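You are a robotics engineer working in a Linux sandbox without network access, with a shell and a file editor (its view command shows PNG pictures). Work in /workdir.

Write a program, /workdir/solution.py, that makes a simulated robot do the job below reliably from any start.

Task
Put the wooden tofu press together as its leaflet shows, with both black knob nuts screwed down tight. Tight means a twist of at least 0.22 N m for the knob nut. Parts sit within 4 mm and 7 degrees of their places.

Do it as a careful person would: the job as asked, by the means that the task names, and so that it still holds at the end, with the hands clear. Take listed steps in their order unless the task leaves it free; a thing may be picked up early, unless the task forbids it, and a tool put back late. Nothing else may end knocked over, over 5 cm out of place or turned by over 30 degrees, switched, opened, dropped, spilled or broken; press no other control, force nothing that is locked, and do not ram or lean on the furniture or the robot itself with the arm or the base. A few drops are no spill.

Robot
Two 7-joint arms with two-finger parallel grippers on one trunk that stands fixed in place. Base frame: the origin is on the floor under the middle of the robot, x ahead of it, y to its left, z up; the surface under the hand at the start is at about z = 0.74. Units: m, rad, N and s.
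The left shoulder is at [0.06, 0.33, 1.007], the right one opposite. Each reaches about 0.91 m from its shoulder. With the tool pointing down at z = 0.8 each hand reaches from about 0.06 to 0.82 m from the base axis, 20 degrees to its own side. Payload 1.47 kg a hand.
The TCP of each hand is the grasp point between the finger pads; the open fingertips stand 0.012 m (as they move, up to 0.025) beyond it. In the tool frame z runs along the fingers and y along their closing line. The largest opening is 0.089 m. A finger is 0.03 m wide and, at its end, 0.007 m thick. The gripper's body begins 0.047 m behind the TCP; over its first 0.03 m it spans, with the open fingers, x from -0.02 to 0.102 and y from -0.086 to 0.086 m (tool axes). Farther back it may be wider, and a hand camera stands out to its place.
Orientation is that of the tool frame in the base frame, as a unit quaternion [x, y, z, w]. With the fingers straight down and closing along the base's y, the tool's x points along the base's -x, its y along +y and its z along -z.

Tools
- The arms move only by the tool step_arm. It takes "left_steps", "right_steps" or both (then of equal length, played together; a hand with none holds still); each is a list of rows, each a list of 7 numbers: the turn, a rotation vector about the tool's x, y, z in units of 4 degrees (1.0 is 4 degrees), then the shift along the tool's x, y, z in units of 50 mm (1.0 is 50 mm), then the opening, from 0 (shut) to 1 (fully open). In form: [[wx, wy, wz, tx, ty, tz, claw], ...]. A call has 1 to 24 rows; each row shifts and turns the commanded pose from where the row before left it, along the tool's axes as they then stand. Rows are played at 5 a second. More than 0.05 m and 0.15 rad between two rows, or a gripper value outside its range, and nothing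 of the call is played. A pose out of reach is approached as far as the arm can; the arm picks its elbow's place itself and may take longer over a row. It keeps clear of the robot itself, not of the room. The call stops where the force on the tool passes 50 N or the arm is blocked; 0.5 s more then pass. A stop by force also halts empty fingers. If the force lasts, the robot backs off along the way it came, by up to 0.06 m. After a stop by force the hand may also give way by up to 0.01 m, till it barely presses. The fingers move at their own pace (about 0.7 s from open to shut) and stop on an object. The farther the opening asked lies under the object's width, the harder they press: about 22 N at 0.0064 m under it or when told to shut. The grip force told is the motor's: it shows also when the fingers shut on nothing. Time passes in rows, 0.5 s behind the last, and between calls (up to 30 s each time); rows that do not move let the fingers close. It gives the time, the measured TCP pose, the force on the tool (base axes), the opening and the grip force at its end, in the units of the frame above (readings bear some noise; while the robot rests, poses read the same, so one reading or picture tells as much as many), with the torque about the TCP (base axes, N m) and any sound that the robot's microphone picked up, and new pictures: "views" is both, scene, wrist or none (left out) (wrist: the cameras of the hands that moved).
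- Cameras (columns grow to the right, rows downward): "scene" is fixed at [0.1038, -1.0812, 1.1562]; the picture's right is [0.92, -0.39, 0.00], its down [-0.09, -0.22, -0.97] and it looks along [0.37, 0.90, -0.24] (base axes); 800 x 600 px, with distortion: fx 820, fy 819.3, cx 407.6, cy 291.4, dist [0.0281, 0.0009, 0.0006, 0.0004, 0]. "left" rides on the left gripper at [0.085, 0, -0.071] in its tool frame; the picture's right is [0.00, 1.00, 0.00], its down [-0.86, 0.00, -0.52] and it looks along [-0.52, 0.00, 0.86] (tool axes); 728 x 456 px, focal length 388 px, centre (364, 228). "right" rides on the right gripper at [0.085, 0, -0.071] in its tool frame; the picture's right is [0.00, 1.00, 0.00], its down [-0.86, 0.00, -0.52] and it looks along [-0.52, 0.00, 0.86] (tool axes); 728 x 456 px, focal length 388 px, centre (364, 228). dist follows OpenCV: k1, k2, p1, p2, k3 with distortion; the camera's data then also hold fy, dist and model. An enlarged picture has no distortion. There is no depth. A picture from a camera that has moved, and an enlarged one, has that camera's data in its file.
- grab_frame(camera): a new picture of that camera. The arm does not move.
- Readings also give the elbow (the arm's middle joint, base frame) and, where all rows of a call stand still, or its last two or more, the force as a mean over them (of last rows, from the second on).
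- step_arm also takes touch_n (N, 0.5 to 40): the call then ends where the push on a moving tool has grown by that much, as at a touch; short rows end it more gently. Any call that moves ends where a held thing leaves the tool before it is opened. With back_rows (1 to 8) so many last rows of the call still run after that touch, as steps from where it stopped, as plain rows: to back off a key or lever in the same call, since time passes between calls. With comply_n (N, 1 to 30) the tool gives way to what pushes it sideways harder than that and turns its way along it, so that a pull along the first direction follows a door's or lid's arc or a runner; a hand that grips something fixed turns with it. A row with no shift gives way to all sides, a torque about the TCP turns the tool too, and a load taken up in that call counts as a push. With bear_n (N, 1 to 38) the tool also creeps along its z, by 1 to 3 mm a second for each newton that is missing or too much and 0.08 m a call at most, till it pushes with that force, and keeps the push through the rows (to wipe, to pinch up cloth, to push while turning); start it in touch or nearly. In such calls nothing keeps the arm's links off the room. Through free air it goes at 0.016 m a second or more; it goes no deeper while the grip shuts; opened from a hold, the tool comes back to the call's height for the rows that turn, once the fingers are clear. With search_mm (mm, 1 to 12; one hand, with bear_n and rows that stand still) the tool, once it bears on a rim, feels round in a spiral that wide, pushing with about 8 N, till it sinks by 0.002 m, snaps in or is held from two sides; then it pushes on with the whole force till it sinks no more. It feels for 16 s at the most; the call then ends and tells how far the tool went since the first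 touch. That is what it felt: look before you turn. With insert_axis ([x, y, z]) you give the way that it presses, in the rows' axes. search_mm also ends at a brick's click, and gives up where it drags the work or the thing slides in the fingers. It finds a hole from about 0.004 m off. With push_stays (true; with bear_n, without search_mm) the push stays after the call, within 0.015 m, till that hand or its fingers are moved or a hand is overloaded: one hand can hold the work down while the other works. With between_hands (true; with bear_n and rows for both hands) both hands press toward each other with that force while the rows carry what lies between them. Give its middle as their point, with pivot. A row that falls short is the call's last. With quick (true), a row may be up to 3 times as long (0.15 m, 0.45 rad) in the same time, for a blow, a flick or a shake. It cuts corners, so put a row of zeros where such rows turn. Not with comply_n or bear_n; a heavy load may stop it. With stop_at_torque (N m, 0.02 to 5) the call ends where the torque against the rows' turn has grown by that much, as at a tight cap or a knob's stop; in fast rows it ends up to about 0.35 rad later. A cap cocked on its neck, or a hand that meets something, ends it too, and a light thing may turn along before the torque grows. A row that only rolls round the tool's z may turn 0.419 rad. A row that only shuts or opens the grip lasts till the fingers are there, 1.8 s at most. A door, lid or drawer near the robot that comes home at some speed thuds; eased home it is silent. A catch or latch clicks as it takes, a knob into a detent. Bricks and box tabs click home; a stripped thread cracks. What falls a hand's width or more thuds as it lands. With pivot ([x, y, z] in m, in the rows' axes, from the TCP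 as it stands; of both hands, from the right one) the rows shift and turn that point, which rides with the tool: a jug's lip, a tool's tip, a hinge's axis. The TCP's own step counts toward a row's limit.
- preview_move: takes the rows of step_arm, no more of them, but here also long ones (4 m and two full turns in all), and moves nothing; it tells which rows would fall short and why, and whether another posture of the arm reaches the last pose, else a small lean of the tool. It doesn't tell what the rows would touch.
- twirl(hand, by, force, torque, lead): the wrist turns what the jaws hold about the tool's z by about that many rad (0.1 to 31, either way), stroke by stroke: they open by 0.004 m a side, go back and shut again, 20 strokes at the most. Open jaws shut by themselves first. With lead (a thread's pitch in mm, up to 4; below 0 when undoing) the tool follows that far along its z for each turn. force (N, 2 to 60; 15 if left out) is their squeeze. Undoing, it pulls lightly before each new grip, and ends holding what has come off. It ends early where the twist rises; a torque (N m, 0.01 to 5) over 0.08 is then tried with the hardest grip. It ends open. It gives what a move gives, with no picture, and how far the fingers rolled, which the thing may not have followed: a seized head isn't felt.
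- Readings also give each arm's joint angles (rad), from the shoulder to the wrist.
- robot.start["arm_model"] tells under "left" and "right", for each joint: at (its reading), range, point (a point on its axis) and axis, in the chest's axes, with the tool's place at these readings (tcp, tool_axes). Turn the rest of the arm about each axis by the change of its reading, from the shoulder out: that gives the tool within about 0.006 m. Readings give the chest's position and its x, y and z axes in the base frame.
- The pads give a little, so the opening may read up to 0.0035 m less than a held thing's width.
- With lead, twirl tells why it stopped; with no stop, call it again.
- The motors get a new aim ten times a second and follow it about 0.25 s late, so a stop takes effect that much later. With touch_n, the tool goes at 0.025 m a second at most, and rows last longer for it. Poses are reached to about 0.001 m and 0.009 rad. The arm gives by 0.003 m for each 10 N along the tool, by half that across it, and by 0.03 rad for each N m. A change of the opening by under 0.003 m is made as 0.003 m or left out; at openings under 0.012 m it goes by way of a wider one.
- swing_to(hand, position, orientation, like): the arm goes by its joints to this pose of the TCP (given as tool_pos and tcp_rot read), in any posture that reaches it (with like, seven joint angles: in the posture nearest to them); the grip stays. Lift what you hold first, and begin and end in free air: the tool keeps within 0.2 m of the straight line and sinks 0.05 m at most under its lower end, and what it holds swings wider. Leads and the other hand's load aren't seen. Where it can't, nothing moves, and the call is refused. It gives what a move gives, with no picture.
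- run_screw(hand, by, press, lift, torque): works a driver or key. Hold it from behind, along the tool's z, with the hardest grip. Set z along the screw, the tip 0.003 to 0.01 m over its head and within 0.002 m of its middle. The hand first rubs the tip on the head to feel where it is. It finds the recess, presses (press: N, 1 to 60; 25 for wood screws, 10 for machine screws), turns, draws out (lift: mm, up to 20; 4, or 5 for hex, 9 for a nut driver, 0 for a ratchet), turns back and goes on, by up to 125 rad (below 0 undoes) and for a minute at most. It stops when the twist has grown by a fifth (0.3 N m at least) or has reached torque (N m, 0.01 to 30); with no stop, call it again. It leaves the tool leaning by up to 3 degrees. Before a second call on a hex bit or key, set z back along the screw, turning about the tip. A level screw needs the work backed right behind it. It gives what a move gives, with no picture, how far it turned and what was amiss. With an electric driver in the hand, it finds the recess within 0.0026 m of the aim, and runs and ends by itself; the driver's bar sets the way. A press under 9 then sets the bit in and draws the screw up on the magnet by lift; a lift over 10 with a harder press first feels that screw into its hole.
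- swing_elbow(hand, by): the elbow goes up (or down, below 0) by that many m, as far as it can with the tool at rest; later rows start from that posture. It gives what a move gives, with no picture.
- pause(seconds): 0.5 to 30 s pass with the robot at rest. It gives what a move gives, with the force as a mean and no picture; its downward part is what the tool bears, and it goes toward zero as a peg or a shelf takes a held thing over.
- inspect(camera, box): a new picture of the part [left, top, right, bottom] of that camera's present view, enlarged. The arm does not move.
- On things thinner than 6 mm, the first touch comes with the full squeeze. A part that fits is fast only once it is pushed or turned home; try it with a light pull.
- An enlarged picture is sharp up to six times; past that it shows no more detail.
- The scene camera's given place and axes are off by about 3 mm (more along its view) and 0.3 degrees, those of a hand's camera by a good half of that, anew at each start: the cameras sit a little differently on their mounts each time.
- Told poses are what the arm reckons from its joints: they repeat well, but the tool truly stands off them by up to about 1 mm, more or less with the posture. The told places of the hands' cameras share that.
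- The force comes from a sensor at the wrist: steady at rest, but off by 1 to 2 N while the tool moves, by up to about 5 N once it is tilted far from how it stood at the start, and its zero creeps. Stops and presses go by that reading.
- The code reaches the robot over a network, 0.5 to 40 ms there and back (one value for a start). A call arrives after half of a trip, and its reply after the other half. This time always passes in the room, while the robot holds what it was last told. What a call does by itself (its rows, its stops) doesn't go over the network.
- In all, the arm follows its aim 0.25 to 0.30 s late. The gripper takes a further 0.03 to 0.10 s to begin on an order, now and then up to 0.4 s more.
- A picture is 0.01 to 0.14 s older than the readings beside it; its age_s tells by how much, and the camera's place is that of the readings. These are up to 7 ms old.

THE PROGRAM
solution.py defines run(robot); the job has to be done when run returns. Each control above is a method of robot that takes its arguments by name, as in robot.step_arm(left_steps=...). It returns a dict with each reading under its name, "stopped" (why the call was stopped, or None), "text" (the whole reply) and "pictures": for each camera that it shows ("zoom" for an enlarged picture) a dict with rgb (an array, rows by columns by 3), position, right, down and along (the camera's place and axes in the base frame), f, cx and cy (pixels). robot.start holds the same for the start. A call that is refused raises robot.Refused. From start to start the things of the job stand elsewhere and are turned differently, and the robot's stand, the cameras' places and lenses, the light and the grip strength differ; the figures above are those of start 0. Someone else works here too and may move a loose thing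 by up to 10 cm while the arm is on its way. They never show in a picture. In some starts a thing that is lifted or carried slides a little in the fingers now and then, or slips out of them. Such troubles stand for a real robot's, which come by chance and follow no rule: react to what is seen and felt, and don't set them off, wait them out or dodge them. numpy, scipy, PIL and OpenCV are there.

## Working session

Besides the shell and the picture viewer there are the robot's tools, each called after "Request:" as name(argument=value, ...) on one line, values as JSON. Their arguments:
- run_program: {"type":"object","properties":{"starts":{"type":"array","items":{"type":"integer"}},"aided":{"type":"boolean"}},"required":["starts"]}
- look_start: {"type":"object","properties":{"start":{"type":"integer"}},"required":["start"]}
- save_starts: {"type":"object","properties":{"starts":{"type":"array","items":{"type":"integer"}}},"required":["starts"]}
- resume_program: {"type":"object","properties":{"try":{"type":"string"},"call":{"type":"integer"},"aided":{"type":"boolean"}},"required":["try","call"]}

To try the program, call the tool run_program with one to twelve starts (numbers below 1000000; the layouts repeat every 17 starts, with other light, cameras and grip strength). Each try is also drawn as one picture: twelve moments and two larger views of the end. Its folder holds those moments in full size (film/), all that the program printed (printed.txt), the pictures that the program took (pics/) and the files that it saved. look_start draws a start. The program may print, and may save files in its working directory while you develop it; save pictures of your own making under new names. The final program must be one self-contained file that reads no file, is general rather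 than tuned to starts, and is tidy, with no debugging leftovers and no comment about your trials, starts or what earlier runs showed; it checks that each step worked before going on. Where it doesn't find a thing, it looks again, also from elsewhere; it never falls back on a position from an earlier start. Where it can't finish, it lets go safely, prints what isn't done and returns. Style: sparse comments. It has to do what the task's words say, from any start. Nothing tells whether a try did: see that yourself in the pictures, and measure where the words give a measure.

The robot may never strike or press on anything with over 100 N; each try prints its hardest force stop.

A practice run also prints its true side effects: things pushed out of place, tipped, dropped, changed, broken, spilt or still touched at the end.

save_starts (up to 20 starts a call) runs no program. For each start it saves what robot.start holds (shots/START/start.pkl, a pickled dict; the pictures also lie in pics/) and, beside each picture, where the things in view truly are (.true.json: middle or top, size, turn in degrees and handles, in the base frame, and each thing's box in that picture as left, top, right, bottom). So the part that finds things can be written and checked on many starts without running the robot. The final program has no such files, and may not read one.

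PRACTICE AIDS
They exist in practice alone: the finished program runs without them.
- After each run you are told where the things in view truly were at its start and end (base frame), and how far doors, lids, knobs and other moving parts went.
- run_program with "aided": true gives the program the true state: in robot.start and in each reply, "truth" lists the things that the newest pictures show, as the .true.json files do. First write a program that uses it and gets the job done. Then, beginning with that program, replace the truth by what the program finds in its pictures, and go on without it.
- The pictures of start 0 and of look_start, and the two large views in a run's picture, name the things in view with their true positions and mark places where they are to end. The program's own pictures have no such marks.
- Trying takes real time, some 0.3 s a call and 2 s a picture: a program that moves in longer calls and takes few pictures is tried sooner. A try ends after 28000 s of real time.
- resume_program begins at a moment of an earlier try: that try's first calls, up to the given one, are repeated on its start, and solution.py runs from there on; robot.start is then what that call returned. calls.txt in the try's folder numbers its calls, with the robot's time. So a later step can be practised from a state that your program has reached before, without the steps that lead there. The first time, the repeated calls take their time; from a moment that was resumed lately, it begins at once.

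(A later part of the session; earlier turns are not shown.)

```bash
cd /workdir; cat src/e_hand.py src/f_plan.py src/g_wrench.py
```

```text
# ---------------------------------------------------------------- the arms

WIDEST, LIFT, GUARD = 0.0887, 32 * MM, 10
WRIST_BACK, WRIST_OFFSET, REACH, ROLL, STEEPEST = 0.2468, 0.076, 0.642, 2.7, 56 * DEG


class Hand:
    def __init__(self, robot, side):
        self.robot, self.side, start = robot, side, robot.start
        model = start['arm_model'][side]
        self.shoulder = np.array(start['chest position']) + np.array(model['point'][0]) @ np.array(start['chest axes'])
        self.outward = np.sign(model['point'][0][1])
        self.slew, self.spin = np.sign([model['axis'][0][2], np.dot(model['axis'][6], model['tool_axes'][2])])
        self.camera_fix, self.bias, self.table_tint = np.eye(4), np.zeros(3), np.zeros(3)
        self.opening, self.load, self.grip, self.parked = WIDEST, None, None, True
        self.read(start)

    def read(self, reply):
        told = {key[len(self.side) + 1:]: value for key, value in reply.items() if key.startswith(self.side)}
        self.T = pose(told['tool_pos'] + self.bias, Rotation.from_quat(told['tcp_rot']).as_matrix())
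        self.gap, self.joints = told['finger_gap'], told['joint angles']
        self.force, self.torque = np.array(told.get('mean force', told['force'])), np.array(told['ft_torque'])

    def wrist(self, T):
        """For tool poses: the wrist as seen from the shoulder, the way that it offsets the tool, and the roll."""
        ahead, camera = T[..., :3, 2], T[..., :3, 0]
        back = T[..., :3, 3] - WRIST_BACK * ahead - self.shoulder
        out = unit(back * (1, 1, 0))
        out = unit(out - dot(out, ahead)[..., None] * ahead)
        return back - WRIST_OFFSET * out, out, np.arctan2(dot(np.cross(out, camera), ahead), dot(out, camera))

    def strain(self, T):
        """How awkward tool poses are for this arm; infinite where it can't take them."""
        wrist, _, roll = self.wrist(T)
        reach, tilt = norm(wrist, axis=-1), np.arccos(np.clip(-T[..., 2, 2], -1, 1))
        cost = (np.square(tilt / (30 * DEG)) + np.square(np.maximum(reach - 0.6, 0) / 0.028)
                + np.square(np.maximum(np.abs(roll) - 2, 0) / 0.5) + np.square(np.maximum(0.3 - reach, 0) / 0.05))
        across = np.maximum(-self.outward * T[..., 1, 3] - 0.1, 0)
        able = (reach < REACH) & (np.abs(roll) < ROLL) & (tilt < STEEPEST)
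        return np.where(able, cost + np.square(across / 0.15), np.inf)

    def within_reach(self, T):
        wrist = self.wrist(T)[0]
        over = norm(wrist[:2]) - np.sqrt(max(REACH ** 2 - wrist[2] ** 2, 0.01))
        return shifted(T, -max(over, 0) * unit(wrist * (1, 1, 0)))

    def crossing(self, goal, height, inward):
        """Level way from above the tool to above goal; the last joint never turns past its end."""
        joint = self.spin * self.joints[6]
        roll = joint + wrap(self.wrist(self.T)[2] - joint)
        spin = self.wrist(goal)[2] - roll
        shift, tip = goal[:3, 3] - self.T[:3, 3], goal[:3, 2] - self.T[:3, 2]
        n = int(max((norm(shift[:2]) + 2 * inward) / 0.015, (abs(spin) + norm(tip)) / 0.08)) + 2
        way = []
        for s in np.linspace(0, 1, n):
            T = np.eye(4)
            T[:3, 3] = (self.T[:3, 3] + s * shift) * (1, 1, 0) + height * Z - inward * min(1, 4 * s, 4 - 4 * s) * X
            T[:3, 2] = unit(self.T[:3, 2] + s * tip)
            T[:3, 0] = turn(T[:3, 2] * (roll + s * spin)) @ self.wrist(T)[1]
            T[:3, 1] = np.cross(T[:3, 2], T[:3, 0])
            way.append(self.within_reach(T))
        return way

    def skin(self, opening=None):
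        """Points on the hand and its load, in the tool's axes, while the fingers go to that opening."""
        gaps = [round(gap, 2) for gap in (self.gap, opening or self.gap)]
        skin = hand_shape(min(gaps), max(gaps)).skin[::2]
        return np.vstack([skin, apply(inv(self.grip.T), self.load.kind.shape.skin[::2])]) if self.load else skin

    def unload(self):
        thing, self.load = self.load, None
        thing.T = self.T @ inv(self.grip.T)
        return thing

    def play(self, poses, **options):
        """Leads the tool through the poses. Gives why it stopped, or None."""
        steps = [inv(A) @ B for A, B in zip([self.T, *poses], poses)]
        rows = [[*map(float, np.r_[turn_vector(S[:3, :3]) / (4 * DEG), S[:3, 3] / 0.05, self.opening / WIDEST])]
                for S in steps]
        for k in range(0, len(rows), 24):
            reply = self.robot.step_arm(**{self.side + '_steps': rows[k:k + 24]}, **options)
            self.read(reply)
            if self.load and self.gap < self.grip.width - 5 * MM:
                thing = self.unload()
                thing.lost = True
                raise Lost(f'the {thing.kind.name} slipped out of the fingers')
            if reply['stopped']:
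                return reply['stopped']
        return None

    def follow(self, way, slack=1, **options):
        poses = [self.T]
        for T, after in zip(way, way[1:] + [None]):
            if after is None or np.greater(apart(poses[-1], after), (0.032, 0.11)).any():
                poses += between(poses[-1], T, 0.04, 0.13)
        stopped = self.play(poses[1:], **options)
        if np.greater(apart(self.T, way[-1]), (slack * 5 * MM, slack * 2 * DEG)).any():
            raise Trouble(f'the {self.side} arm did not get through ({stopped})')

    def go(self, T):
        self.follow([T], touch_n=GUARD)

    def feel(self, by, force=5, step=2 * MM):
        """Shifts the tool slowly until it touches something. Gives whether it did."""
        return self.play(between(self.T, shifted(self.T, by), step), touch_n=force) is not None

    def open(self, opening):
        self.opening = float(np.clip(opening, 0, WIDEST))
        self.play([self.T])

    def close_on(self, width):
        """Squeezes as hard as the fingers can. Gives whether they hold something that wide."""
        self.open(width - 14 * MM)
        return -4 * MM < self.gap - width < 2.5 * MM

    def rise(self, by):
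        self.play(between(self.T, self.within_reach(shifted(self.T, by * Z)), 8 * MM))

    def release(self):
        self.unload()
        self.open(self.grip.gap)
        self.rise(LIFT)

    def straighten(self):
        """Brings the elbow back into the upright plane through shoulder and wrist, with the tool at rest."""
        if abs(self.joints[2]) > 0.4:
            with suppress(self.robot.Refused):
                self.read(self.robot.swing_elbow(hand=self.side, by=0.3))
        q = self.joints
        if abs(q[2]) > 0.4 and (abs(q[1]) * q[2] ** 2 < 0.1 or self.T[2, 3] > 1.03):
            self.swing_to(self.T)

    def swing_to(self, T):
        """Goes to T by the joints, with the elbow on top."""
        wrist, _, roll = self.wrist(T)
        pitch, bend = (np.interp(norm(wrist), (0.35, 0.64), ends) for ends in ((-0.3, 0.6), (2.1, 0.7)))
        like = np.array([self.slew * np.arctan2(wrist[1], wrist[0]), pitch, 0, bend, 0, self.joints[5], self.spin * roll])
        with suppress(self.robot.Refused):
            self.read(self.robot.swing_to(hand=self.side, position=(T[:3, 3] - self.bias).tolist(), like=like.tolist(),
                                          orientation=Rotation.from_matrix(T[:3, :3]).as_quat().tolist()))

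    def rest(self, seconds=0.5):
        self.read(self.robot.pause(seconds=seconds))

    def look(self):
        self.rest()
        view = View(self.robot.grab_frame(camera=self.side)['pictures'][self.side], self)
        self.bias = self.bias + view.tool[:3, 3] - self.T[:3, 3]
        self.T = view.tool
        return view

    def close_ups(self, view):
        """Enlarged pictures of the strip between the fingers, where the view shows the load."""
        held = view.tool @ inv(self.grip.T)
        rows = view.project(apply(held, visible_edges(view, self.load.kind.shape, held, ())[0]))[0][:, 1]
        tops = np.arange(max(rows.min(initial=HEIGHT) - 30, 0), rows.max(initial=0) + 10, HEIGHT // 3)
        boxes = [[WIDTH // 3, top, 2 * WIDTH // 3, top + HEIGHT // 3] for top in
                 sorted({int(min(top, HEIGHT - HEIGHT // 3)) for top in tops})]
        return [self.zoom(box) for box in boxes]

    def zoom(self, box):
        return View(self.robot.inspect(camera=self.side, box=[int(n) for n in box])['pictures']['zoom'], self)

    def zoom_on(self, points):
        """An enlarged picture that holds the points."""
        local = apply(inv(self.T @ MOUNT), points)
        pixels = SIZE / 2 + FOCUS * local[:, :2] / local[:, 2:]
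        half = SIZE / 2 * np.clip(((np.ptp(pixels, axis=0) + 24) / SIZE).max(), 1 / 6, 1)
        middle = np.clip((pixels.min(0) + pixels.max(0)) / 2, half, SIZE - half)
        return self.zoom(np.r_[middle - half, middle + half])

    def watching(self, point):
        """A pose well off to this hand's side from which its camera sees the point."""
        eye = np.array([0.3, 0.63 * self.outward, 1.12])
        along = unit(point - eye)
        right = unit(np.cross(Z, along))
        return pose(eye, np.stack([right, np.cross(along, right), along], 1)) @ inv(MOUNT)

    def facing(self, point, distance, tilt=0.0, roll=0.0):
        """The tool's pose that has the point a little above the middle of the picture, clear of the fingers."""
        out = point - self.shoulder
        R = turn(Z * np.arctan2(out[1], out[0])) @ turn(-Y * tilt) @ np.diag([1.0, -1, -1]) @ turn(Z * roll)
        return pose(point - R @ apply(MOUNT, distance * unit(np.array([0, -0.15, 1]))), R)


# ---------------------------------------------------------------- planning grips and ways

MAP = Grid(0.1, 1.1, -0.75, 0.8)
MARGINS = ((2, 2), (4, 3), (8, 4), (14, 5))  # mm sideways and downward
MARGIN_COSTS = np.array([np.inf, 5, 1.6, 0.5, 0])
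CLUTTER_HEIGHT, HOVER, PLAY = 34 * MM, 10 * MM, 6 * MM
SIXTH = np.pi / 3
Grip = namedtuple('Grip', 'T width gap cost')
Plan = namedtuple('Plan', 'cost hand grip start lean way goal')


class Heights:
    """How high things stand on each place of the table, grown by each of the margins."""

    def __init__(self, shapes, clutter):
        self.top = np.full(MAP.size, TABLE, np.float32)
        for corners in sorted((apply(T, c) for shape, T in shapes for c in shape.corners), key=lambda c: c[:, 2].max()):
            MAP.fill(self.top, corners, corners[:, 2].max())
        self.grown = np.stack([cv2.dilate(self.top, cv2.getStructuringElement(cv2.MORPH_ELLIPSE, (wide + 1,) * 2))
                               + high * MM for wide, high in MARGINS], -1)
        self.clutter = TABLE + CLUTTER_HEIGHT * clutter

    def cost(self, points):
        """How tight the room is round the points; infinite where they would hit something."""
        cells = MAP.cells(points)
        clear = (points[..., 2, None] > self.grown[cells]).all(-2).sum(-1)
        return MARGIN_COSTS[clear] + 4 * (points[..., 2] < self.clutter[cells]).any(-1)

    def air_under(self, points):
        """How far the points are from resting on something."""
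        cells = MAP.cells(points)
        under = np.maximum(self.grown[(*cells, 1)] - MARGINS[1][1] * MM, self.clutter[cells])
        return max((points[:, 2] - under).min(), TABLE - points[:, 2].min())

    def lack(self, points, margin):
        """How far the points would have to rise to be clear."""
        cells = MAP.cells(points)
        return (np.maximum(self.grown[(*cells, margin)], self.clutter[cells] * (margin == -1)) - points[:, 2]).max()


@lru_cache(None)
def grips(kind):
    """Ways to take a part: the tool's pose in the part's axes, and how poor a hold that is."""
    pad = np.array(list(itertools.product(np.arange(-14, 15, 2), [0], np.arange(-33, 0, 2)))) * MM
    ends = kind.middle + kind.half * np.array(list(itertools.product((-1, 1), repeat=3)))
    found = []
    for pinch, sign, entry, way in itertools.product(kind.pinches, (-1, 1), (X, Y, Z), (-1, 1)):
        if entry @ pinch or (sign < 0 and kind.folds > 1 and not pinch[2]):
            continue
        width, side = round(2 * kind.half @ pinch, 4), np.abs(np.cross(pinch, entry))
        face = kind.half * (1 - pinch) + pinch
        if kind.folds > 2:
            face[:2] = np.where(pinch[:2], 1, (2.5 if kind.round else 4.5) * MM)
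        deepest, room = 2 * kind.half @ entry, face @ side
        depths = [d * MM for d in (7, 10, 13, 18, 24, 32) if d * MM < deepest + 2 * MM]
        shifts = [s * MM for s in (0, 6, -6, 14, -14, 22, -22, 32, -32, 46, -46, 60, -60) if abs(s) * MM < room + 4 * MM]
        sinks = [(tilt, depth, depth) for tilt in np.arange(-55, 56, 5) * DEG for depth in depths]
        if deepest < 20 * MM:  # only a corner of the pads finds room on a thin part
            sinks += [(tilt, deepest - spare - 15 * MM * abs(np.sin(tilt)), deepest - spare)
                      for tilt in np.arange(-55, 56, 5) * DEG for spare in (2.3 * MM, 4.3 * MM) if abs(tilt) > 0.1]
        for (tilt, depth, bite), shift in itertools.product(sinks, shifts):
            ahead = way * entry * np.cos(tilt) + side * np.sin(tilt)
            R = np.stack([np.cross(sign * pinch, ahead), sign * pinch, ahead], 1)
            tip = way * entry * (depth - deepest / 2) + side * shift
            touched = (np.abs(tip + pad @ R.T) <= face).all(1)
            if touched.sum() < 8:
                continue
            patch = pad[touched]
            centre = patch.mean(0)
            T = pose(kind.middle + tip - finger_tip(width) * ahead, R)
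            unseen = max(((ends - T[:3, 3]) @ R[:, 0]).max() - 0.078, 0)
            cost = (np.square(6 * MM / norm(patch - centre, axis=1).mean()) + np.square(centre[0] / (7 * MM))
                    + np.square((tip + R @ centre) @ side / (55 * MM)) + np.square(9 * MM / bite)
                    + min(unseen / (3 * MM), 6))
            found.append(Grip(T, width, min(width + 2 * PLAY, WIDEST), cost))
    return found


def leaned(T, lean):
    """The tool's pose leaned sideways about its fingertips."""
    return swung(T, apply(T, 0.02 * Z), unit(np.cross(T[:3, 1], Z)) * lean)


def way_up(T):
    """The steepest direction along the pads."""
    return unit(Z - T[..., 2, 1, None] * T[..., :3, 1])


def way_in(kind, grip, T, heights):
    """A direction from which the open hand gets to pose T without meeting the part, or None."""
    shape, skin = hand_shape(grip.width, grip.gap), apply(inv(grip.T), kind.shape.skin)
    for way in (way_up(T), -T[:3, 2]):
        backs = np.outer(np.arange(0, 2 * LIFT, 5 * MM), way)
        if not any(shape.holds(skin - back @ T[:3, :3], 1.5 * MM) for back in backs):
            if heights.cost(apply(T, shape.skin) + backs[::2, None]).max() < np.inf:
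                return way
    return None


def best_plan(kind, T, goals, rise, heights, hands, avoided, bound=np.inf):
    """The best grip that takes a part from pose T to one of the goals, coming down on that from so high."""
    if not goals:
        return None
    choices = grips(kind)
    G, own = np.array([g.T for g in choices]), np.array([g.cost for g in choices])
    starts = np.array([T @ twin for twin in kind.twins])
    goals, best = np.array(goals), Plan(bound, *[None] * 6)

    def strains(hand, poses, up):
        high = poses.copy()
        high[..., :3, 3] += up
        cost = np.maximum(hand.strain(poses), hand.strain(high)) + np.square(poses[..., 2, 1] / 0.4)
        for other, failed in avoided:
            near = norm(poses[..., :3, 3] - failed[:3, 3], axis=-1) < 0.04
            cost += 3 * ((other is hand) & near & ((poses[..., :3, :3] * failed[:3, :3]).sum((-1, -2)) > 2.85))
        return cost

    def cheapest(costs, poses, skin, most):
        found, left = (most, None), np.flatnonzero(costs < most)
        for least, k in sorted(zip(costs[left] + heights.cost(spread(poses[left], skin[::23])), left)):
            if least >= found[0]:
                break
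            found = min(found, (costs[k] + heights.cost(apply(poses[k], skin)), k), key=first)
        return found

    usable = np.flatnonzero(((starts[:, 2, :3] @ G[:, :3, 2].T).min(0) < -np.cos(STEEPEST))
                            & ((goals[:, 2, :3] @ G[:, :3, 2].T).min(0) < -np.cos(STEEPEST)))
    if not len(usable):
        return None
    taking, leaving = starts @ G[usable, None], goals @ G[usable, None]
    for hand in hands:
        leave = strains(hand, leaving, rise * Z)
        for lean, extra in ((0, 0), (4, 3), (-4, 3), (7, 5), (-7, 5)):
            tilt = Rotation.from_rotvec(unit(np.cross(taking[..., :3, 1], Z)).reshape(-1, 3) * lean * DEG)
            tilt = tilt.as_matrix().reshape(taking.shape[:2] + (3, 3))
            poses = taking.copy()
            poses[..., :3, :3] = tilt @ taking[..., :3, :3]
            poses[..., :3, 3] += 0.02 * (taking[..., :3, 2] - poses[..., :3, 2])
            take = strains(hand, poses, LIFT * way_up(poses)) + extra
            least = own[usable] + take.min(1) + leave.min(1)
            for i in np.argsort(least):
                if least[i] >= best.cost:
                    break
                grip = choices[usable[i]]
                shape = hand_shape(grip.width, grip.gap)
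                there, a = cheapest(take[i], poses[i], shape.skin, best.cost - grip.cost - leave[i].min())
                if a is None:
                    continue
                here, b = cheapest(leave[i], leaving[i], shape.skin, best.cost - grip.cost - there)
                way = None if b is None else way_in(kind, grip, poses[i, a], heights)
                if way is not None:
                    best = Plan(grip.cost + there + here, hand, grip, starts[a], lean * DEG, way, goals[b])
    return best if best.hand else None


def best_strokes(T, heights, hands):
    """Hand and grip for turning the nut at T, and the angles about its rod between which that hand can go."""
    angles, best = np.arange(24) * 15, (np.inf, None)
    for grip in grips(NUT):
        tip = apply(grip.T, finger_tip(grip.width) * Z)
        if grip.T[1, 1] < 0.9 or grip.T[2, 2] > -np.cos(41 * DEG) or abs(tip[0]) > MM or grip.cost > best[0]:
            continue
        poses = np.array([T @ about(Z, angle) @ grip.T for angle in angles])
        room = [heights.cost(apply(P, hand_shape(grip.width, grip.gap).skin)) for P in poses]
        for hand, sixths in itertools.product(hands, (1, 2, 3, 4)):
            costs = hand.strain(poses) + room
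            worst = np.max([np.roll(costs, -k) for k in range(4 * sixths + 1)], 0) + grip.cost + 4 / sixths
            if worst.min() < best[0]:
                low = yaw_of(T) + angles[worst.argmin()] * DEG
                best = (worst.min(), (hand, grip, low, low + sixths * SIXTH))
    if best[1] is None:
        raise Trouble('neither hand can turn the knob nut')
    return best[1]


def best_way(hand, goal, opening, heights):
    """Up, across and down to goal, as low as leaves room for the hand and its load."""
    skin = hand.skin(opening)
    low, best = max(hand.T[2, 3], goal[2, 3]), (np.inf, None)
    for inward in (0, 0.07, 0.15):
        height = low
        while height + inward / 2 < min(best[0], 1.25):
            across = hand.crossing(goal, height, inward)
            lack = max(heights.lack(apply(T, skin), -1) for T in across) + 12 * MM
            if lack > MM:
                height += max(min(lack, 0.04), 5 * MM)
                continue
            up, down = ([hand.within_reach(shifted(T, z * Z)) for z in np.arange(0.01, height - T[2, 3], 0.01)]
                        for T in (hand.T, goal))
            if all(heights.lack(apply(T, skin), 0) < 0 for T in down[2:]):
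                close = any(heights.lack(apply(T, skin), 0) > 0 for T in up[2:])
                way = [up + across[:1], across[1:], down[::-1] + [goal]]
                best = min(best, (height + inward / 2 + 0.1 * close, way), key=first)
            break
    if best[1] is None:
        raise Trouble(f'no free way for the {hand.side} hand')
    return best[1]



# ---------------------------------------------------------------- screwing down

TIGHT, UTMOST = 0.27, 0.45  # the twist that a nut has to bear, and the most that it is given


class Wrench:
    """A hand that turns the knob nut at T to and fro between the angles high and low about its rod."""

    def __init__(self, T, bottom, heights, hands):
        self.T, self.bottom, self.firm = T, bottom, False
        self.hand, self.grip, self.low, self.high = best_strokes(shifted(T, (bottom - T[2, 3]) * Z), heights, hands)

    @property
    def angle(self):
        middle = (self.low + self.high) / 2
        return middle + wrap(yaw_of(self.hand.T @ inv(self.grip.T)) - middle)

    @property
    def twist(self):
        hand = self.hand
        return (hand.torque + np.cross(hand.T[:3, 3] - self.T[:3, 3], hand.force))[2]

    def at(self, angle, sunk=0.0):
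        return flat_pose(*self.T[:2, 3], angle, max(self.T[2, 3] - sunk, self.bottom)) @ self.grip.T

    def swing(self, to, step=0.13, lead=0.0, **options):
        start = self.angle
        angles = np.linspace(start, to, int(abs(to - start) / step) + 2)[1:]
        return self.hand.play([self.at(angle, lead * (start - angle)) for angle in angles], **options)

    def turn(self, to, step, **options):
        start, lead = self.angle, THREAD_PITCH * MM / (2 * np.pi)
        stopped = self.swing(to, step, lead, **options)
        self.T = self.T @ flat_pose(0, 0, self.angle - start, lead * (self.angle - start))
        return stopped

    def stroke(self):
        """Grips, turns and lets go. Gives the twist that the nut bore twice running, and whether the fingers slid."""
        hand, free = self.hand, self.twist
        holds = hand.close_on(self.grip.width)
        gap, twists, borne = hand.gap, [], 0
        while holds and self.angle > self.low + 2 * DEG and borne < UTMOST and len(twists) < 60:
            if self.firm:
                self.turn(self.angle - 3 * DEG, 1.2 * DEG)
                twists.append(self.twist - free)
                borne = max(borne, min(twists[-2:]) * (len(twists) > 1))
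                self.firm = len(twists) < 3 or max(twists[-3:]) > 0.08
            else:
                self.firm, twists = self.turn(self.low, 0.1, stop_at_torque=0.1) is not None, twists + [0]
            holds, gap = hand.gap < gap + 0.6 * MM, min(gap, hand.gap)
        self.log = twists, gap, hand.gap
        hand.open(self.grip.gap)
        return borne, not holds
```

```bash
cd /workdir; cat src/g_scene.py; cat dev/hooks.py dev/log.sh dev/brief.sh
```

```text
# ---------------------------------------------------------------- what stands where

FREE = (0.02, 0.02, 0.01, 0.03, 0.03, 0.3)
SLIDING = (0.01, 0.01, 0.003, 0.004, 0.004, 0.1)
SEATED = (2 * MM, 2 * MM, 3 * MM, 0.03, 0.03, 0.03)
TURNING = (3 * MM, 3 * MM, MM, 0.005, 0.005, 0.1)
RESTING = (0.02, 0.02, 1.5 * MM, 0.002, 0.002, 0.5)
CERTAIN, SURE, LIKELY, FAINT = 0.82, 0.74, 0.58, 0.42


class Thing:
    """seat: its place on the base, once it is in; lost: it has to be looked for; found: it has been, from close by."""

    def __init__(self, kind, T, found=False):
        self.kind, self.T, self.found = kind, T, found
        self.seat, self.tight, self.lost = None, False, False

    @property
    def middle(self):
        return apply(self.T, self.kind.middle)


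def calibrate(hand, views, base):
    """Finds how the camera sits on the hand from pictures of the base taken all round."""
    for _ in range(2):
        guesses = [base @ pose((x * MM, y * MM, 0)) for x in (0, -4, 4) for y in (0, -3, 3, -6, 6)]
        fits = [(view, best_of(fit(BASE.shape, T, [view], (), FREE, (5, 2.5, 1.2, 0.7)) for T in guesses))
                for view in views]
        seen = [(view.tool, inv(view.tool @ hand.camera_fix) @ f.T) for view, f in fits if f.score > 0.65]
        if len(seen) < 3:
            raise Trouble('the base is not clear in the pictures')

        def misfit(x):
            errors = [inv(base @ flat_pose(*x[6:], 0)) @ tool @ nudge(x[:6]) @ T for tool, T in seen]
            errors = [np.r_[E[:3, 3] / (0.35 * MM), turn_vector(E[:3, :3]) / (0.08 * DEG)] for E in errors]
            return np.concatenate([*errors, x[:3] / (2 * MM), x[3:6] / 0.003])

        x = least_squares(misfit, np.zeros(9), x_scale=MM).x
        hand.camera_fix, base = nudge(x[:6]), base @ flat_pose(*x[6:], 0)
    return base


def settled(kind, T, rest):
    """The pose rest, slid and turned along the table to where T is."""
    spin = 0 if kind.round and abs(rest[2, 2]) > 0.9 else spin_of(T[:3, :3] @ rest[:3, :3].T)
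    middle = apply(rest, kind.middle)
    return shifted(swung(rest, middle, Z * spin), (apply(T, kind.middle) - middle) * (1, 1, 0))


def squared(kind, T, within):
    """T with one of its axes set plumb, if that takes less than the angle given."""
    if kind.round:
        T = T @ about(Z, np.arctan2(T[2, 1], T[2, 0]) / DEG)
    up = max((*T[:3, :3].T, *-T[:3, :3].T), key=lambda axis: axis[2])
    angle = np.arccos(min(up[2], 1))
    return swung(T, apply(T, kind.middle), unit(np.cross(up, Z)) * angle) if angle < within else T


def lowest(kind, T):
    return apply(T, kind.shape.skin)[:, 2].min()


def fallen(kind, T):
    """Where a part that is let go at T comes to rest: one that leans falls upright over its lowest edge."""
    if not 0.4 < T[2, 2] < 0.99:
        return T
    skin = apply(T, kind.shape.skin)
    return swung(T, skin[skin[:, 2].argmin()], unit(np.cross(T[:3, 2], Z)) * np.arccos(T[2, 2]))


def levelled(kind, T):
    """T set right down on the table or a holder, if it nearly lies there."""
    T = squared(kind, T, 3 * DEG)
    drop = min(TABLE + np.array([0, 9, RACK_TOP]) * MM - lowest(kind, T), key=abs)
    return shifted(T, drop * Z) if drop > -3 * MM else T


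class Scene:
    def __init__(self):
        self.things, self.base, self.leaflet, self.holders = [], None, [], []
        self.clutter, self.area, self.bare = np.zeros((3, *MAP.size), np.uint8)

    def of(self, kind):
        return [thing for thing in self.things if thing.kind is kind]

    def seated(self, kind):
        return [thing for thing in self.of(kind) if thing.seat is not None]

    def wanting(self):
        return [kind for kind in STEPS if len(self.seated(kind)) < kind.count]

    def free_seats(self, kind):
        return {k: seat for k, seat in enumerate(kind.seats) if k not in [thing.seat for thing in self.of(kind)]}

    def shapes(self, *without):
        return [(thing.kind.shape, thing.T) for thing in self.things if thing not in without]

    def bulk(self, *without):
        return self.shapes(*without) + self.leaflet

    def heights(self, *without):
        return Heights(self.bulk(*without) + self.holders, self.clutter)

    def occluders(self, thing, T):
        near = [(shape, S) for shape, S in self.shapes(thing) if norm(S[:2, 3] - T[:2, 3]) < 0.3]
        racked = thing.kind in (SIDE, END) and T[2, 2] > 0.99 and abs(T[2, 3] - TABLE - thing.kind.floor) < 3 * MM
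        return near + [(SLOT, T)] * int(racked)

    def fit(self, thing, views, T, loose=RESTING, **options):
        """Fits the thing near T. loose holds for level axes through its middle."""
        frame = pose(apply(T, thing.kind.middle), turn(Z * spin_of(T)))
        within = inv(frame) @ T
        found = fit(Group([(thing.kind.shape, within)]), frame, views, self.occluders(thing, T), loose, **options)
        return found._replace(T=found.T @ within)

    def move_base(self, T):
        before, self.base.T = self.base.T, flat_pose(*T[:2, 3], yaw_of(T))
        for thing in self.things:
            if thing.seat is not None:
                thing.T = self.base.T @ inv(before) @ thing.T

    def press(self):
        """The base and all that stands on it as one shape, and those things."""
        members = [t for t in self.things if t is self.base or t.seat is not None and t.kind is not NUT]
        return Group([(thing.kind.shape, inv(self.base.T) @ thing.T) for thing in members]), members

    def follow_press(self, views):
        """Finds the base again by all that stands on it. Gives its pose as these pictures show it."""
        press, members = self.press()
        known, others = self.base.T, self.shapes(*members)
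        whole = Fit(known, 0, 0)
        steps = sorted(itertools.product(range(-3, 4), repeat=2), key=norm)
        across = [flat_pose(0, 4 * y * MM, 1.5 * yaw * DEG, 0) for y, yaw in steps]
        along = [pose(k * x * MM * X) for x in range(3, 25, 3) for k in (-1, 1)]
        for offsets, reaches in ((across, (5, 2.5, 1.2)), (along, (2.5, 1.2))):
            for guess in [whole.T @ offset for offset in offsets]:
                if whole.score < SURE:
                    found = fit(press, guess, views, others, SLIDING, reaches)
                    whole = max(whole, found, key=lambda f: f.score - 2 * apart(f.T, known)[0])
        self.move_base(whole.T)
        base = self.fit(self.base, views, whole.T, (MM, MM, 1.5 * MM, 0.003, 0.003, 0.01), reaches=(2.5, 1.2), scan=2)
        self.note('base', whole.score, base.score, base.seen)
        self.move_base(base.T if base.score > LIKELY else known)
        if base.score <= LIKELY:
            raise Trouble('the base is not where it was seen')
        return base.T

    def follow_nut(self, nut, view, T):
        """Finds a nut again that has been turned on its rod, and perhaps pushed along with the press."""
        best = Fit(T, -1, 0)
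        for x, y, angle in itertools.product((0, -4, 4, -8, 8), (0, -4, 4, -8, 8), (0, 20, 40)):
            if best.score < SURE + 0.04 * (x == y == 0):
                found = self.fit(nut, [view], T @ flat_pose(x * MM, y * MM, angle * DEG, 0), TURNING, scan=2)
                best = best_of([best, found])
        return best

    def seat_of(self, kind, T):
        """The seat that a part at T is in, or None."""
        leeway = {END: 7, NUT: 8}.get(kind, 4) * MM
        for k, seat in enumerate(kind.seats):
            off = inv(self.base.T @ seat) @ T
            shift = apply(off, kind.middle) - kind.middle + 4 * MM * Z * (kind is NUT)
            tipped = min(np.arccos(np.clip(off[2, 2] * twin[2, 2], -1, 1)) for twin in kind.twins)
            turned = 0 if kind.folds > 2 else min(apart(off, twin)[1] for twin in kind.twins)
            level = abs(off[2, 0]) * kind.half[0] < 3.5 * MM
            if norm(shift[:2]) < 4 * MM and abs(shift[2]) < leeway and max(tipped, turned) < 0.1 and level:
                return k
        return None

    def fit_at_seat(self, thing, views, seat):
        """The fit of the thing in the seat at that pose, unless it fits clearly better stuck on the way in."""
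        found = self.fit(thing, views, seat, SEATED, scan=3)
        if found.score > 0.9:
            return found
        stuck = [self.fit(thing, views, seat @ off, SEATED, scan=3) for off in thing.kind.stuck]
        return best_of([found] + [f for f in stuck if f.score > found.score + 0.08 and f.seen > found.seen / 2])

    def misplaced(self, things, views):
        """Those of the things that the pictures don't show in their seats, with their fits."""
        try:
            change = self.follow_press(views) @ inv(self.base.T)
        except Trouble:
            change = np.eye(4)
        for thing in things:
            found = self.fit_at_seat(thing, views, change @ self.base.T @ thing.kind.seats[thing.seat])
            self.note('seated', thing, found, change @ self.base.T @ thing.kind.seats[thing.seat])
            if found.score < LIKELY or self.seat_of(thing.kind, inv(change) @ found.T) != thing.seat:
                yield thing, found._replace(T=inv(change) @ found.T)

    def merit(self, thing, views, T):
        """How surely the pictures show the thing at T."""
        kind, others, rated = thing.kind, self.occluders(thing, T), []
        for view in views:
            way = view.camera[:3, 3] - apply(T, kind.middle)
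            seen = len(visible_edges(view, kind.shape, T, others)[0])
            rated.append((seen * (seen > 30) * unit(way)[2] ** 4 / norm(way) ** 3, view))
        rated = [pair for pair in sorted(rated, key=first, reverse=True)[:3] if pair[0] > 0]
        if not rated:
            return 0.0
        weights, views = zip(*rated)
        fits = [self.fit(thing, [view], T, [1.5 * MM] * 3 + [0.006] * 3, reaches=(3, 1.5, 0.7)) for view in views]
        merit = np.average([f.score for f in fits], weights=weights)
        merit -= 0.5 * max(0.5 - colour_match(kind, T, views, others), 0)
        return merit - 0.5 * max(0.8 - bare_round(kind.shape, T, views, self.bulk(thing)), 0)

    def collides(self, thing, T):
        skin = thing.kind.shape.skin
        return any(shape.holds(apply(inv(S) @ T, skin), -3 * MM) for shape, S in self.shapes(thing))

    def refined(self, thing, views, T):
        """Merit and pose of the thing, slid and turned along the table from T."""
        kind, found = thing.kind, []
        for guess in (T, swung(T, apply(T, kind.middle), Z * np.pi))[:1 + (kind is SIDE and T[2, 2] > 0.99)]:
            fitted = self.fit(thing, views, guess, scan=3 * (len(views) == 1)).T
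            found.append((self.merit(thing, views, fitted), settled(kind, fitted, guess)))
        return max(found, key=first)

    def candidates(self, kind, views):
        """Merits and poses of the places where the pictures may show such a part as it is laid out, the best first."""
        guesses = Search(views, WORK, self.bulk()).best(kind, pose((TABLE + kind.floor) * Z), yaw_range(kind), kind.count + 3)
        return sorted((self.refined(Thing(kind, None), views, T) for _, T in guesses), key=first, reverse=True)

    def guesses(self, kind, views, grid, count):
        """Poses that the edges in the pictures suggest for a part that stands, or for a round one that lies."""
        search, lying = Search(views, grid, self.bulk()), pose((TABLE + kind.half[0]) * Z) @ about(Y, 90)
        found = search.best(kind, pose((TABLE + kind.floor) * Z), yaw_range(kind), count)
        return [T for _, T in found + (search.best(kind, lying, yaw_range(kind, False), count) if kind.round else [])]

    def spots(self, kind, views):
        """Where a part may be, and how likely that is."""
        likely = Evidence(kind, views, Grid(0.3, 0.92, -0.5, 0.52, 5 * MM), self).likely(5, (0.06, np.pi))
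        rated = [self.refined(Thing(kind, None), views, T) for T in self.guesses(kind, views, WORK, 3)]
        found = [(score, apply(T, kind.middle)) for score, T in likely + [(2 * merit - 1, T) for merit, T in rated]]
        return [(score, spot) for score, spot in found if score > 0.15 and self.bare[MAP.cells(spot)]]

    def locate(self, kind, views, spot):
        """Merit and pose of a part near the spot, however it lies."""
        bounds = np.repeat(spot[:2], 2) + (-0.15, 0.15, -0.15, 0.15)
        evidence = Evidence(kind, views, Grid(*bounds, 3 * MM), self)
        thing, loose, found = Thing(kind, None), [0.006] * 3 + [0.2] * 3, [(0.0, None)]
        heights = self.heights()

        def afloat(T):
            return np.interp(heights.air_under(apply(T, kind.shape.skin)), (2.5 * MM, 10 * MM), (0, 0.3))

        guesses = [T for _, T in evidence.likely(10, (7 * MM, 0.2))] + self.guesses(kind, views, Grid(*bounds), 2)
        guesses = [self.fit(thing, views, T, loose, reaches=(8, 4, 2)) for T in guesses]
        fits = [max((self.fit(thing, views, guess.T @ twin, loose, reaches=(5, 2.5, 1.2, 0.8)) for twin in kind.lookalikes),
                    key=lambda f: weight(f) - afloat(f.T) * f.seen) for guess in sorted(guesses, key=weight)[-5:]]
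        fits += [self.fit_at_seat(thing, views, self.base.T @ seat) for seat in self.free_seats(kind).values()
                 if norm(apply(self.base.T, seat[:3, 3])[:2] - spot[:2]) < 0.08]
        for fitted in fits:
            T = levelled(kind, fitted.T)
            if apply(T, kind.middle)[0] > 0.3 and (not self.collides(thing, T) or self.seat_of(kind, T) in self.free_seats(kind)):
                colour = evidence.rate(np.array([T @ pose(kind.middle)]))[0]
                merit = min(self.merit(thing, views, T), fitted.score + 0.1)
                found.append((merit + 0.2 * min(colour, 0.5) - afloat(fitted.T), T))
        return max(found, key=first)

    def find_leaflet(self, views):
        behind = apply(self.base.T, BASE.shape.skin)[:, 0].max()
        search = Search(views, Grid(behind - 0.04, behind + 0.2, -0.35, 0.45), self.shapes())
        guesses = search.best(LEAFLET, pose(TABLE * Z), np.arange(-110, -69) * DEG, 5)
        loose = (0.02, 0.02, 1.5 * MM, 0.02, 0.02, 0.5)
        T = best_of(fit(LEAFLET.shape, T, views, self.shapes(), loose, (8, 4, 2)) for _, T in guesses).T
        self.leaflet = [(LEAFLET_BULK, flat_pose(*T[:2, 3], yaw_of(T)))]

    def find_holders(self, views):
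        search = Search(views, WORK)
        for kind in HOLDERS:
            guesses = [T for _, T in search.best(kind, pose(TABLE * Z), yaw_range(kind), 4)]
            guesses += [flat_pose(*thing.T[:2, 3], yaw_of(thing.T)) for thing in self.of(SIDE) if thing.seat is None]
            merit, T = max((self.refined(Thing(kind, None), views, T) for T in guesses), key=first)
            self.note('holders', merit)
            if merit > (LIKELY if any(shape is kind.shape for shape, _ in self.holders) else FAINT):
                self.holders = [(shape, S) for shape, S in self.holders if shape is not kind.shape] + [(kind.shape, T)]

    def map_table(self, views):
        """Marks the area between the parts, the bare top round it, and the coloured things that are not parts."""
        MAP.fill(self.area, np.vstack([apply(T, shape.skin) for shape, T in self.shapes() + self.holders]), 1)
        odd, grey, seen = 0, 0, 0
        for view in views:
            image, valid = MAP.warp(view, TABLE + 0.006, self.bulk() + self.holders, 5)
            off = np.abs(tints(image) - view.hand.table_tint)
            odd = odd + (valid & (off[..., :2] > (0.2, 0.09)).any(2))
            grey, seen = grey + (valid & (off < (0.06, 0.04, 0.5)).all(2)), seen + valid
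        clutter = cv2.morphologyEx((odd > 0.6 * seen).astype(np.uint8), cv2.MORPH_OPEN, np.ones((3, 3)))
        self.clutter = cv2.dilate(cv2.morphologyEx(clutter, cv2.MORPH_CLOSE, np.ones((13, 13))), np.ones((5, 5)))
        patches = ndimage.label(ndimage.binary_opening((grey > 0.5 * seen) | (self.area > 0), iterations=6))[0]
        top = ndimage.binary_fill_holes(patches == np.bincount(patches[self.area > 0]).argmax())
        self.bare = top & (self.clutter == 0) | (self.area > 0)

    def stop_overs(self, thing, rests):
        """Poses for the thing on the freest places of the table, standing as in one of the rests."""
        if not rests:
            return []
        kind, heights, places, poses = thing.kind, self.heights(thing), MAP.points(0), []
        room = ndimage.distance_transform_edt((heights.top < TABLE + MM) & (self.clutter == 0)) * MAP.step
        room = np.minimum(room, 2 * ndimage.distance_transform_edt(self.area) * MAP.step) * (places[..., 0] < 0.72)
        for _ in range(9):
            x, y, _ = spot = places[np.unravel_index(room.argmax(), room.shape)]
            room[norm(places - spot, axis=2) < 0.07] = 0
            for rest, yaw in itertools.product(rests, np.arange(0, 360, 30) * DEG):
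                T = flat_pose(x, y, yaw) @ pose(-rest[:3, :3] @ kind.middle, rest[:3, :3])
                poses.append(shifted(T, (TABLE - lowest(kind, T)) * Z))
        skins = spread(np.array(poses), kind.shape.skin) + 6 * MM * Z
        fitting = (heights.cost(skins) < 1) & self.area[MAP.cells(skins)].all(1)
        return list(itertools.compress(poses, fitting))

    def note(self, *args):
        pass



# dev hooks
import sys, pickle, traceback
np.set_printoptions(precision=2,suppress=True,linewidth=200)
LOG=[]; VIEWS=[]; NOW=[0]
def six_of(T): return np.r_[T[:3,3]*1e3,turn_vector(T[:3,:3])/DEG]
_look=Hand.look
def look(self):
    v=_look(self); v.n=len(VIEWS); VIEWS.append(dict(side=self.side,rgb=v.rgb,f=v.f,centre=v.centre,tool=v.tool,gap=self.gap,fix=self.camera_fix,tint=self.table_tint,things=[(t.kind.name,t.T,t.seat) for t in JOB.scene.things],load=self.load and (self.load.kind.name,self.grip.T))); return v
Hand.look=look
_read=Hand.read; ELBOW=[9]
def read(self,r):
    _read(self,r); self.text=r.get('text',''); self.F=r[self.side+'_finger_force']; e=r[self.side+'_elbow'][2]
    if e<ELBOW[0]-.02: ELBOW[0]=e; print('   elbow',self.side,e,r['time_s']) if e<1.1 else 0
Hand.read=read
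_play=Hand.play
def play(self,poses,**o):
    r=_play(self,poses,**o)
    if r and 'as much as was asked' not in r and 'stop_at_torque' not in o: print('   STOP',self.side,r[:200],self.joints)
    return r
Hand.play=play
_fol=Hand.follow
def follow(self,way,*a,**o):
    try: _fol(self,way,*a,**o)
    except Lost: raise
    except Trouble as t:
        print('   FAIL',self.side,six_of(self.T)[:3].round(),'goal',six_of(way[-1])[:3].round(),np.round(np.array(apart(self.T,way[-1]))*(1e3,57)),np.round(self.joints,2),'reach',round(norm(self.wrist(way[-1])[0]),3),[l for l in self.text.splitlines() if 'row' in l]); raise
Hand.follow=follow
_ref=Scene.refined
def refined(self,thing,views,T):
    r=_ref(self,thing,views,T)
    if len(views)==1: print(f'   refined v{views[0].n}',thing.kind.name,round(r[0],2),six_of(inv(T)@r[1])[[0,1,5]])
    return r
Scene.refined=refined
def truth_of(job): return ''
def note(self,what,*a):
    if what=='held':
        h,fs,g,H=a; up=np.sign((h.T@H)[2,2]); print(f'   v{len(VIEWS)-1}',' '.join(f'{f.score:.2f}' for f in fs[:3]+[g]),(six_of(inv(H)@g.T)[[0,1,2,4]]*(1,1,up,1)).round(1))
    elif what=='located': print(f'   located v{len(VIEWS)-1}',a[0].name,f'{a[1]:.2f}',a[2] is not None and ((apply(a[2],a[0].middle)*1e3).round(),a[2][2,:3].round(2)))
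    elif what in('base','miss','holders','stood'): OUT[-1]+=f' {what[0]} '+' '.join(f'{x:.2g}' if x<9 else f'{x:.0f}' for x in a)
    elif what=='plan':
        thing,k,p=a
        if p: self.nominal=p.grip.T
        print('PLAN',thing.kind.name,thing.middle*1e3,k,p and f"{p.hand.side} cost {p.cost:.1f} tilt {np.arccos(min(1,-(p.start@p.grip.T)[2,2]))/DEG:.0f} lean {p.lean/DEG:.0f} tip {apply(p.grip.T,finger_tip(p.grip.width)*Z)*1e3}")
    elif what=='side': OUT[-1]+=f' side {a[0].score:.2f} {six_of(inv(a[1])@a[0].T)[:3].round(1)}'
    elif what=='gripped':
        OUT[-1]+=f' gap {a[0].gap} F{a[0].F}'
    elif what in('mouth','down'): OUT[-1]+=f' {what} {a[0]:.1f}'+'!'*(len(a)>1 and bool(a[1]))
    elif what=='seated':
        t,f,P=a; off=inv(P)@f.T; ok=f.score>.7 and apart(P,f.T)[1]<.04
        if not ok or t.kind not in (SIDE,END) or not hasattr(t,'told'): t.told=1; print(f'   IN {t.kind.name[:4]}{t.seat} v{len(VIEWS)-1} {f.score:.2f} n{f.seen}',((apply(off,t.kind.middle)-t.kind.middle)*1e3).round(1),(turn_vector(off[:3,:3])/DEG).round(1))
    elif what=='nut': print(f'   nut v{len(VIEWS)-1} {a[0].score:.2f}',six_of(inv(a[1])@a[0].T)[[0,1,2,5]].round(1),f'z{a[0].T[2,3]*1e3-740:.1f} t{a[2]/2/np.pi:.1f}')
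    elif what=='stroke': OUT[-1]+=f' | {a[0]:.2f} {"slip" if a[1] else ""} '+' '.join(f'{t*100:.0f}' for t in a[2].log[0])+f' g{a[2].log[1]*1e3:.1f}'
    else: print('  ',what,*[np.round(x,3 if what in('nut','creep','stroke','closed','open') else 1).tolist() if isinstance(x,(float,np.ndarray)) else x for x in a])
Job.note=note; Scene.note=note
_init=Job.__init__
def init(self,robot):
    global JOB
    JOB=self; _init(self,robot)
Job.__init__=init
_run=run
_print=print; OUT=['']
def print(*a): OUT.append(' '.join(map(str,a)))
class Counter:
    def __init__(s,robot): s.r=robot; s.n=RESUME[1] if RESUME else 0
    def __getattr__(s,k):
        a=getattr(s.r,k)
        if not callable(a) or isinstance(a,type): return a
        def f(**kw):
            s.n+=1; r=a(**kw)
            if k=='grab_frame': TRUTH[0]=r.get('truth')
            side=kw.get('hand') or next((x[:-6] for x in kw if x.endswith('_steps')),None)
            if side: JOINTS.append(f"{s.n} {k} {side} {np.array(r[side+'_tool_pos']).round(2)} {np.round(r[side+'_joint angles'],2)}")
            return r
        return f
RESUME=None; SNAPS={}; JOINTS=[]
def snap(job):
    sc=job.scene; n=job.hands[0].robot.n
    if any(h.load for h in job.hands): return
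    SNAPS[n]=dict(things=[(t.kind.name,t.T,t.seat,t.tight) for t in sc.things],leaflet=[T for _,T in sc.leaflet],holders=[([k.shape for k in HOLDERS].index(sh),T) for sh,T in sc.holders],area=np.packbits(sc.area),bare=np.packbits(sc.bare),clutter=np.packbits(sc.clutter),hands=[{k:getattr(h,k) for k in ('camera_fix','bias','table_tint','opening','parked')} for h in job.hands])
    print(f'@{n}')
def snapped(f):
    def g(self,*a):
        snap(self); return f(self,*a)
    return g
Job.install=snapped(Job.install); Job.tighten=snapped(Job.tighten)
_survey=Job.survey
def survey(self):
    if not RESUME: return _survey(self)
    s=pickle.load(open(f'/workdir/runs/{RESUME[0]}/snaps.pkl','rb'))[RESUME[1]]; sc=self.scene
    kinds={k.name:k for k in (BASE,)+STEPS}
    for name,T,seat,tight in s['things']:
        t=Thing(kinds[name],T); t.seat=seat; t.tight=tight; sc.things.append(t)
    sc.base=sc.of(BASE)[0]; sc.leaflet=[(LEAFLET_BULK,T) for T in s['leaflet']]; sc.holders=[(HOLDERS[k].shape,T) for k,T in s['holders']]; self.surveyed=True; sc.bare=np.unpackbits(s.get('bare',s['area']))[:MAP.size[0]*MAP.size[1]].reshape(MAP.size); sc.area=np.unpackbits(s['area'])[:MAP.size[0]*MAP.size[1]].reshape(MAP.size); sc.clutter=np.unpackbits(s['clutter'])[:MAP.size[0]*MAP.size[1]].reshape(MAP.size)
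    for h,d in zip(self.hands,s['hands']): h.__dict__.update(d); h.rest()
Job.survey=survey
DROPS={}; CUR=[None]; TIP=[0]
_play2=Hand.play
def play2(self,poses,**o):
    if self.load and CUR[0] is not None:
        for k,(A,B) in enumerate(zip([self.T,*poses],poses)):
            CUR[0]-=norm(A[:3,3]-B[:3,3])
            if CUR[0]<0:
                CUR[0]=None; _play2(self,poses[:k+1],**o); TIP[0] and _play2(self,between(self.T,shifted(swung(self.T,self.T[:3,3],(self.T@inv(self.grip.T))[:3,0]*TIP[0]*DEG),.02*Z))); t=self.unload(); t.lost=True; self.open(self.grip.gap)
                raise Lost(f'INJECTED {t.kind.name} at {(t.middle*1e3).round()}')
    return _play2(self,poses,**o)
Hand.play=play2
_take=Job.take
def take(self,thing,plan):
    d=DROPS.get(thing.kind.name); CUR[0]=d.pop(0) if d and not thing.found and not hasattr(thing,'tried') else None; thing.tried=1
    CUR[0],TIP[0]=CUR[0] if isinstance(CUR[0],tuple) else (CUR[0],0)
    return _take(self,thing,plan)
Job.take=take
def run(robot):
    try: _run(Counter(robot))
    except Exception: print('Trace',traceback.format_exc().splitlines()[-1][:100]); sys.exc_info()[0] is Trouble or print(traceback.format_exc()[-500:])
    open('log.txt','w').write('\n'.join(OUT)+'\n'); _print('\n'.join(l.split(' b 0')[0][:90] for l in OUT if l.startswith(('Troub','Trace','Not','The')))[-600:])
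    pickle.dump(SNAPS,open('snaps.pkl','wb')); open('joints.txt','w').write('\n'.join(JOINTS)+'\n')
    pickle.dump(HELD,open('held.pkl','wb'))
    for v in VIEWS: v['rgb']=cv2.imencode('.png',v['rgb'])[1]
    pickle.dump(VIEWS,open('views.pkl','wb'))
HELD=[]; TRUTH=[None]
_hp=Job.held_pose
def held_pose(self,hand,views):
    if not HELD or HELD[-1]['n']!=len(VIEWS)-2 or len(views)<3 or views[-1].hand is not hand or HELD[-1]['kind']!=hand.load.kind.name:
        shapes={id(k.shape):k.name for k in KINDS_ALL}
        HELD.append(dict(n=len(VIEWS)-1,kind=hand.load.kind.name,grip=hand.grip.T,width=hand.grip.width,T=hand.T,gap=hand.gap,truth=TRUTH[0],views=[dict(rgb=cv2.imencode('.png',v.rgb)[1],f=v.f,centre=v.centre,tool=v.tool,fix=v.hand.camera_fix,gap=hand.gap,own=v.hand is hand,members=v.hand is not hand and [(shapes.get(id(s)),T) for s,T in v.fingers.members]) for v in views]))
    return _hp(self,hand,views)
Job.held_pose=held_pose
KINDS_ALL=(BASE,)+STEPS
#!/bin/bash
sed -E 's/  */ /g; s/\[ /[/g; s/ \]/]/g; s/array\(//g; s/ b (0\.[89][0-9]*|1) 0\.[789][0-9]* [0-9]+//g' /workdir/runs/$1/log.txt | cut -c1-170
#!/bin/bash
/workdir/dev/log.sh $1 | grep -v '^ v[0-9]\|elbow\|^ nut v' | sed 's/ b 0\.[0-9]* 0\.[0-9]* [0-9]*//g; s/array(//g' | cut -c1-130
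```

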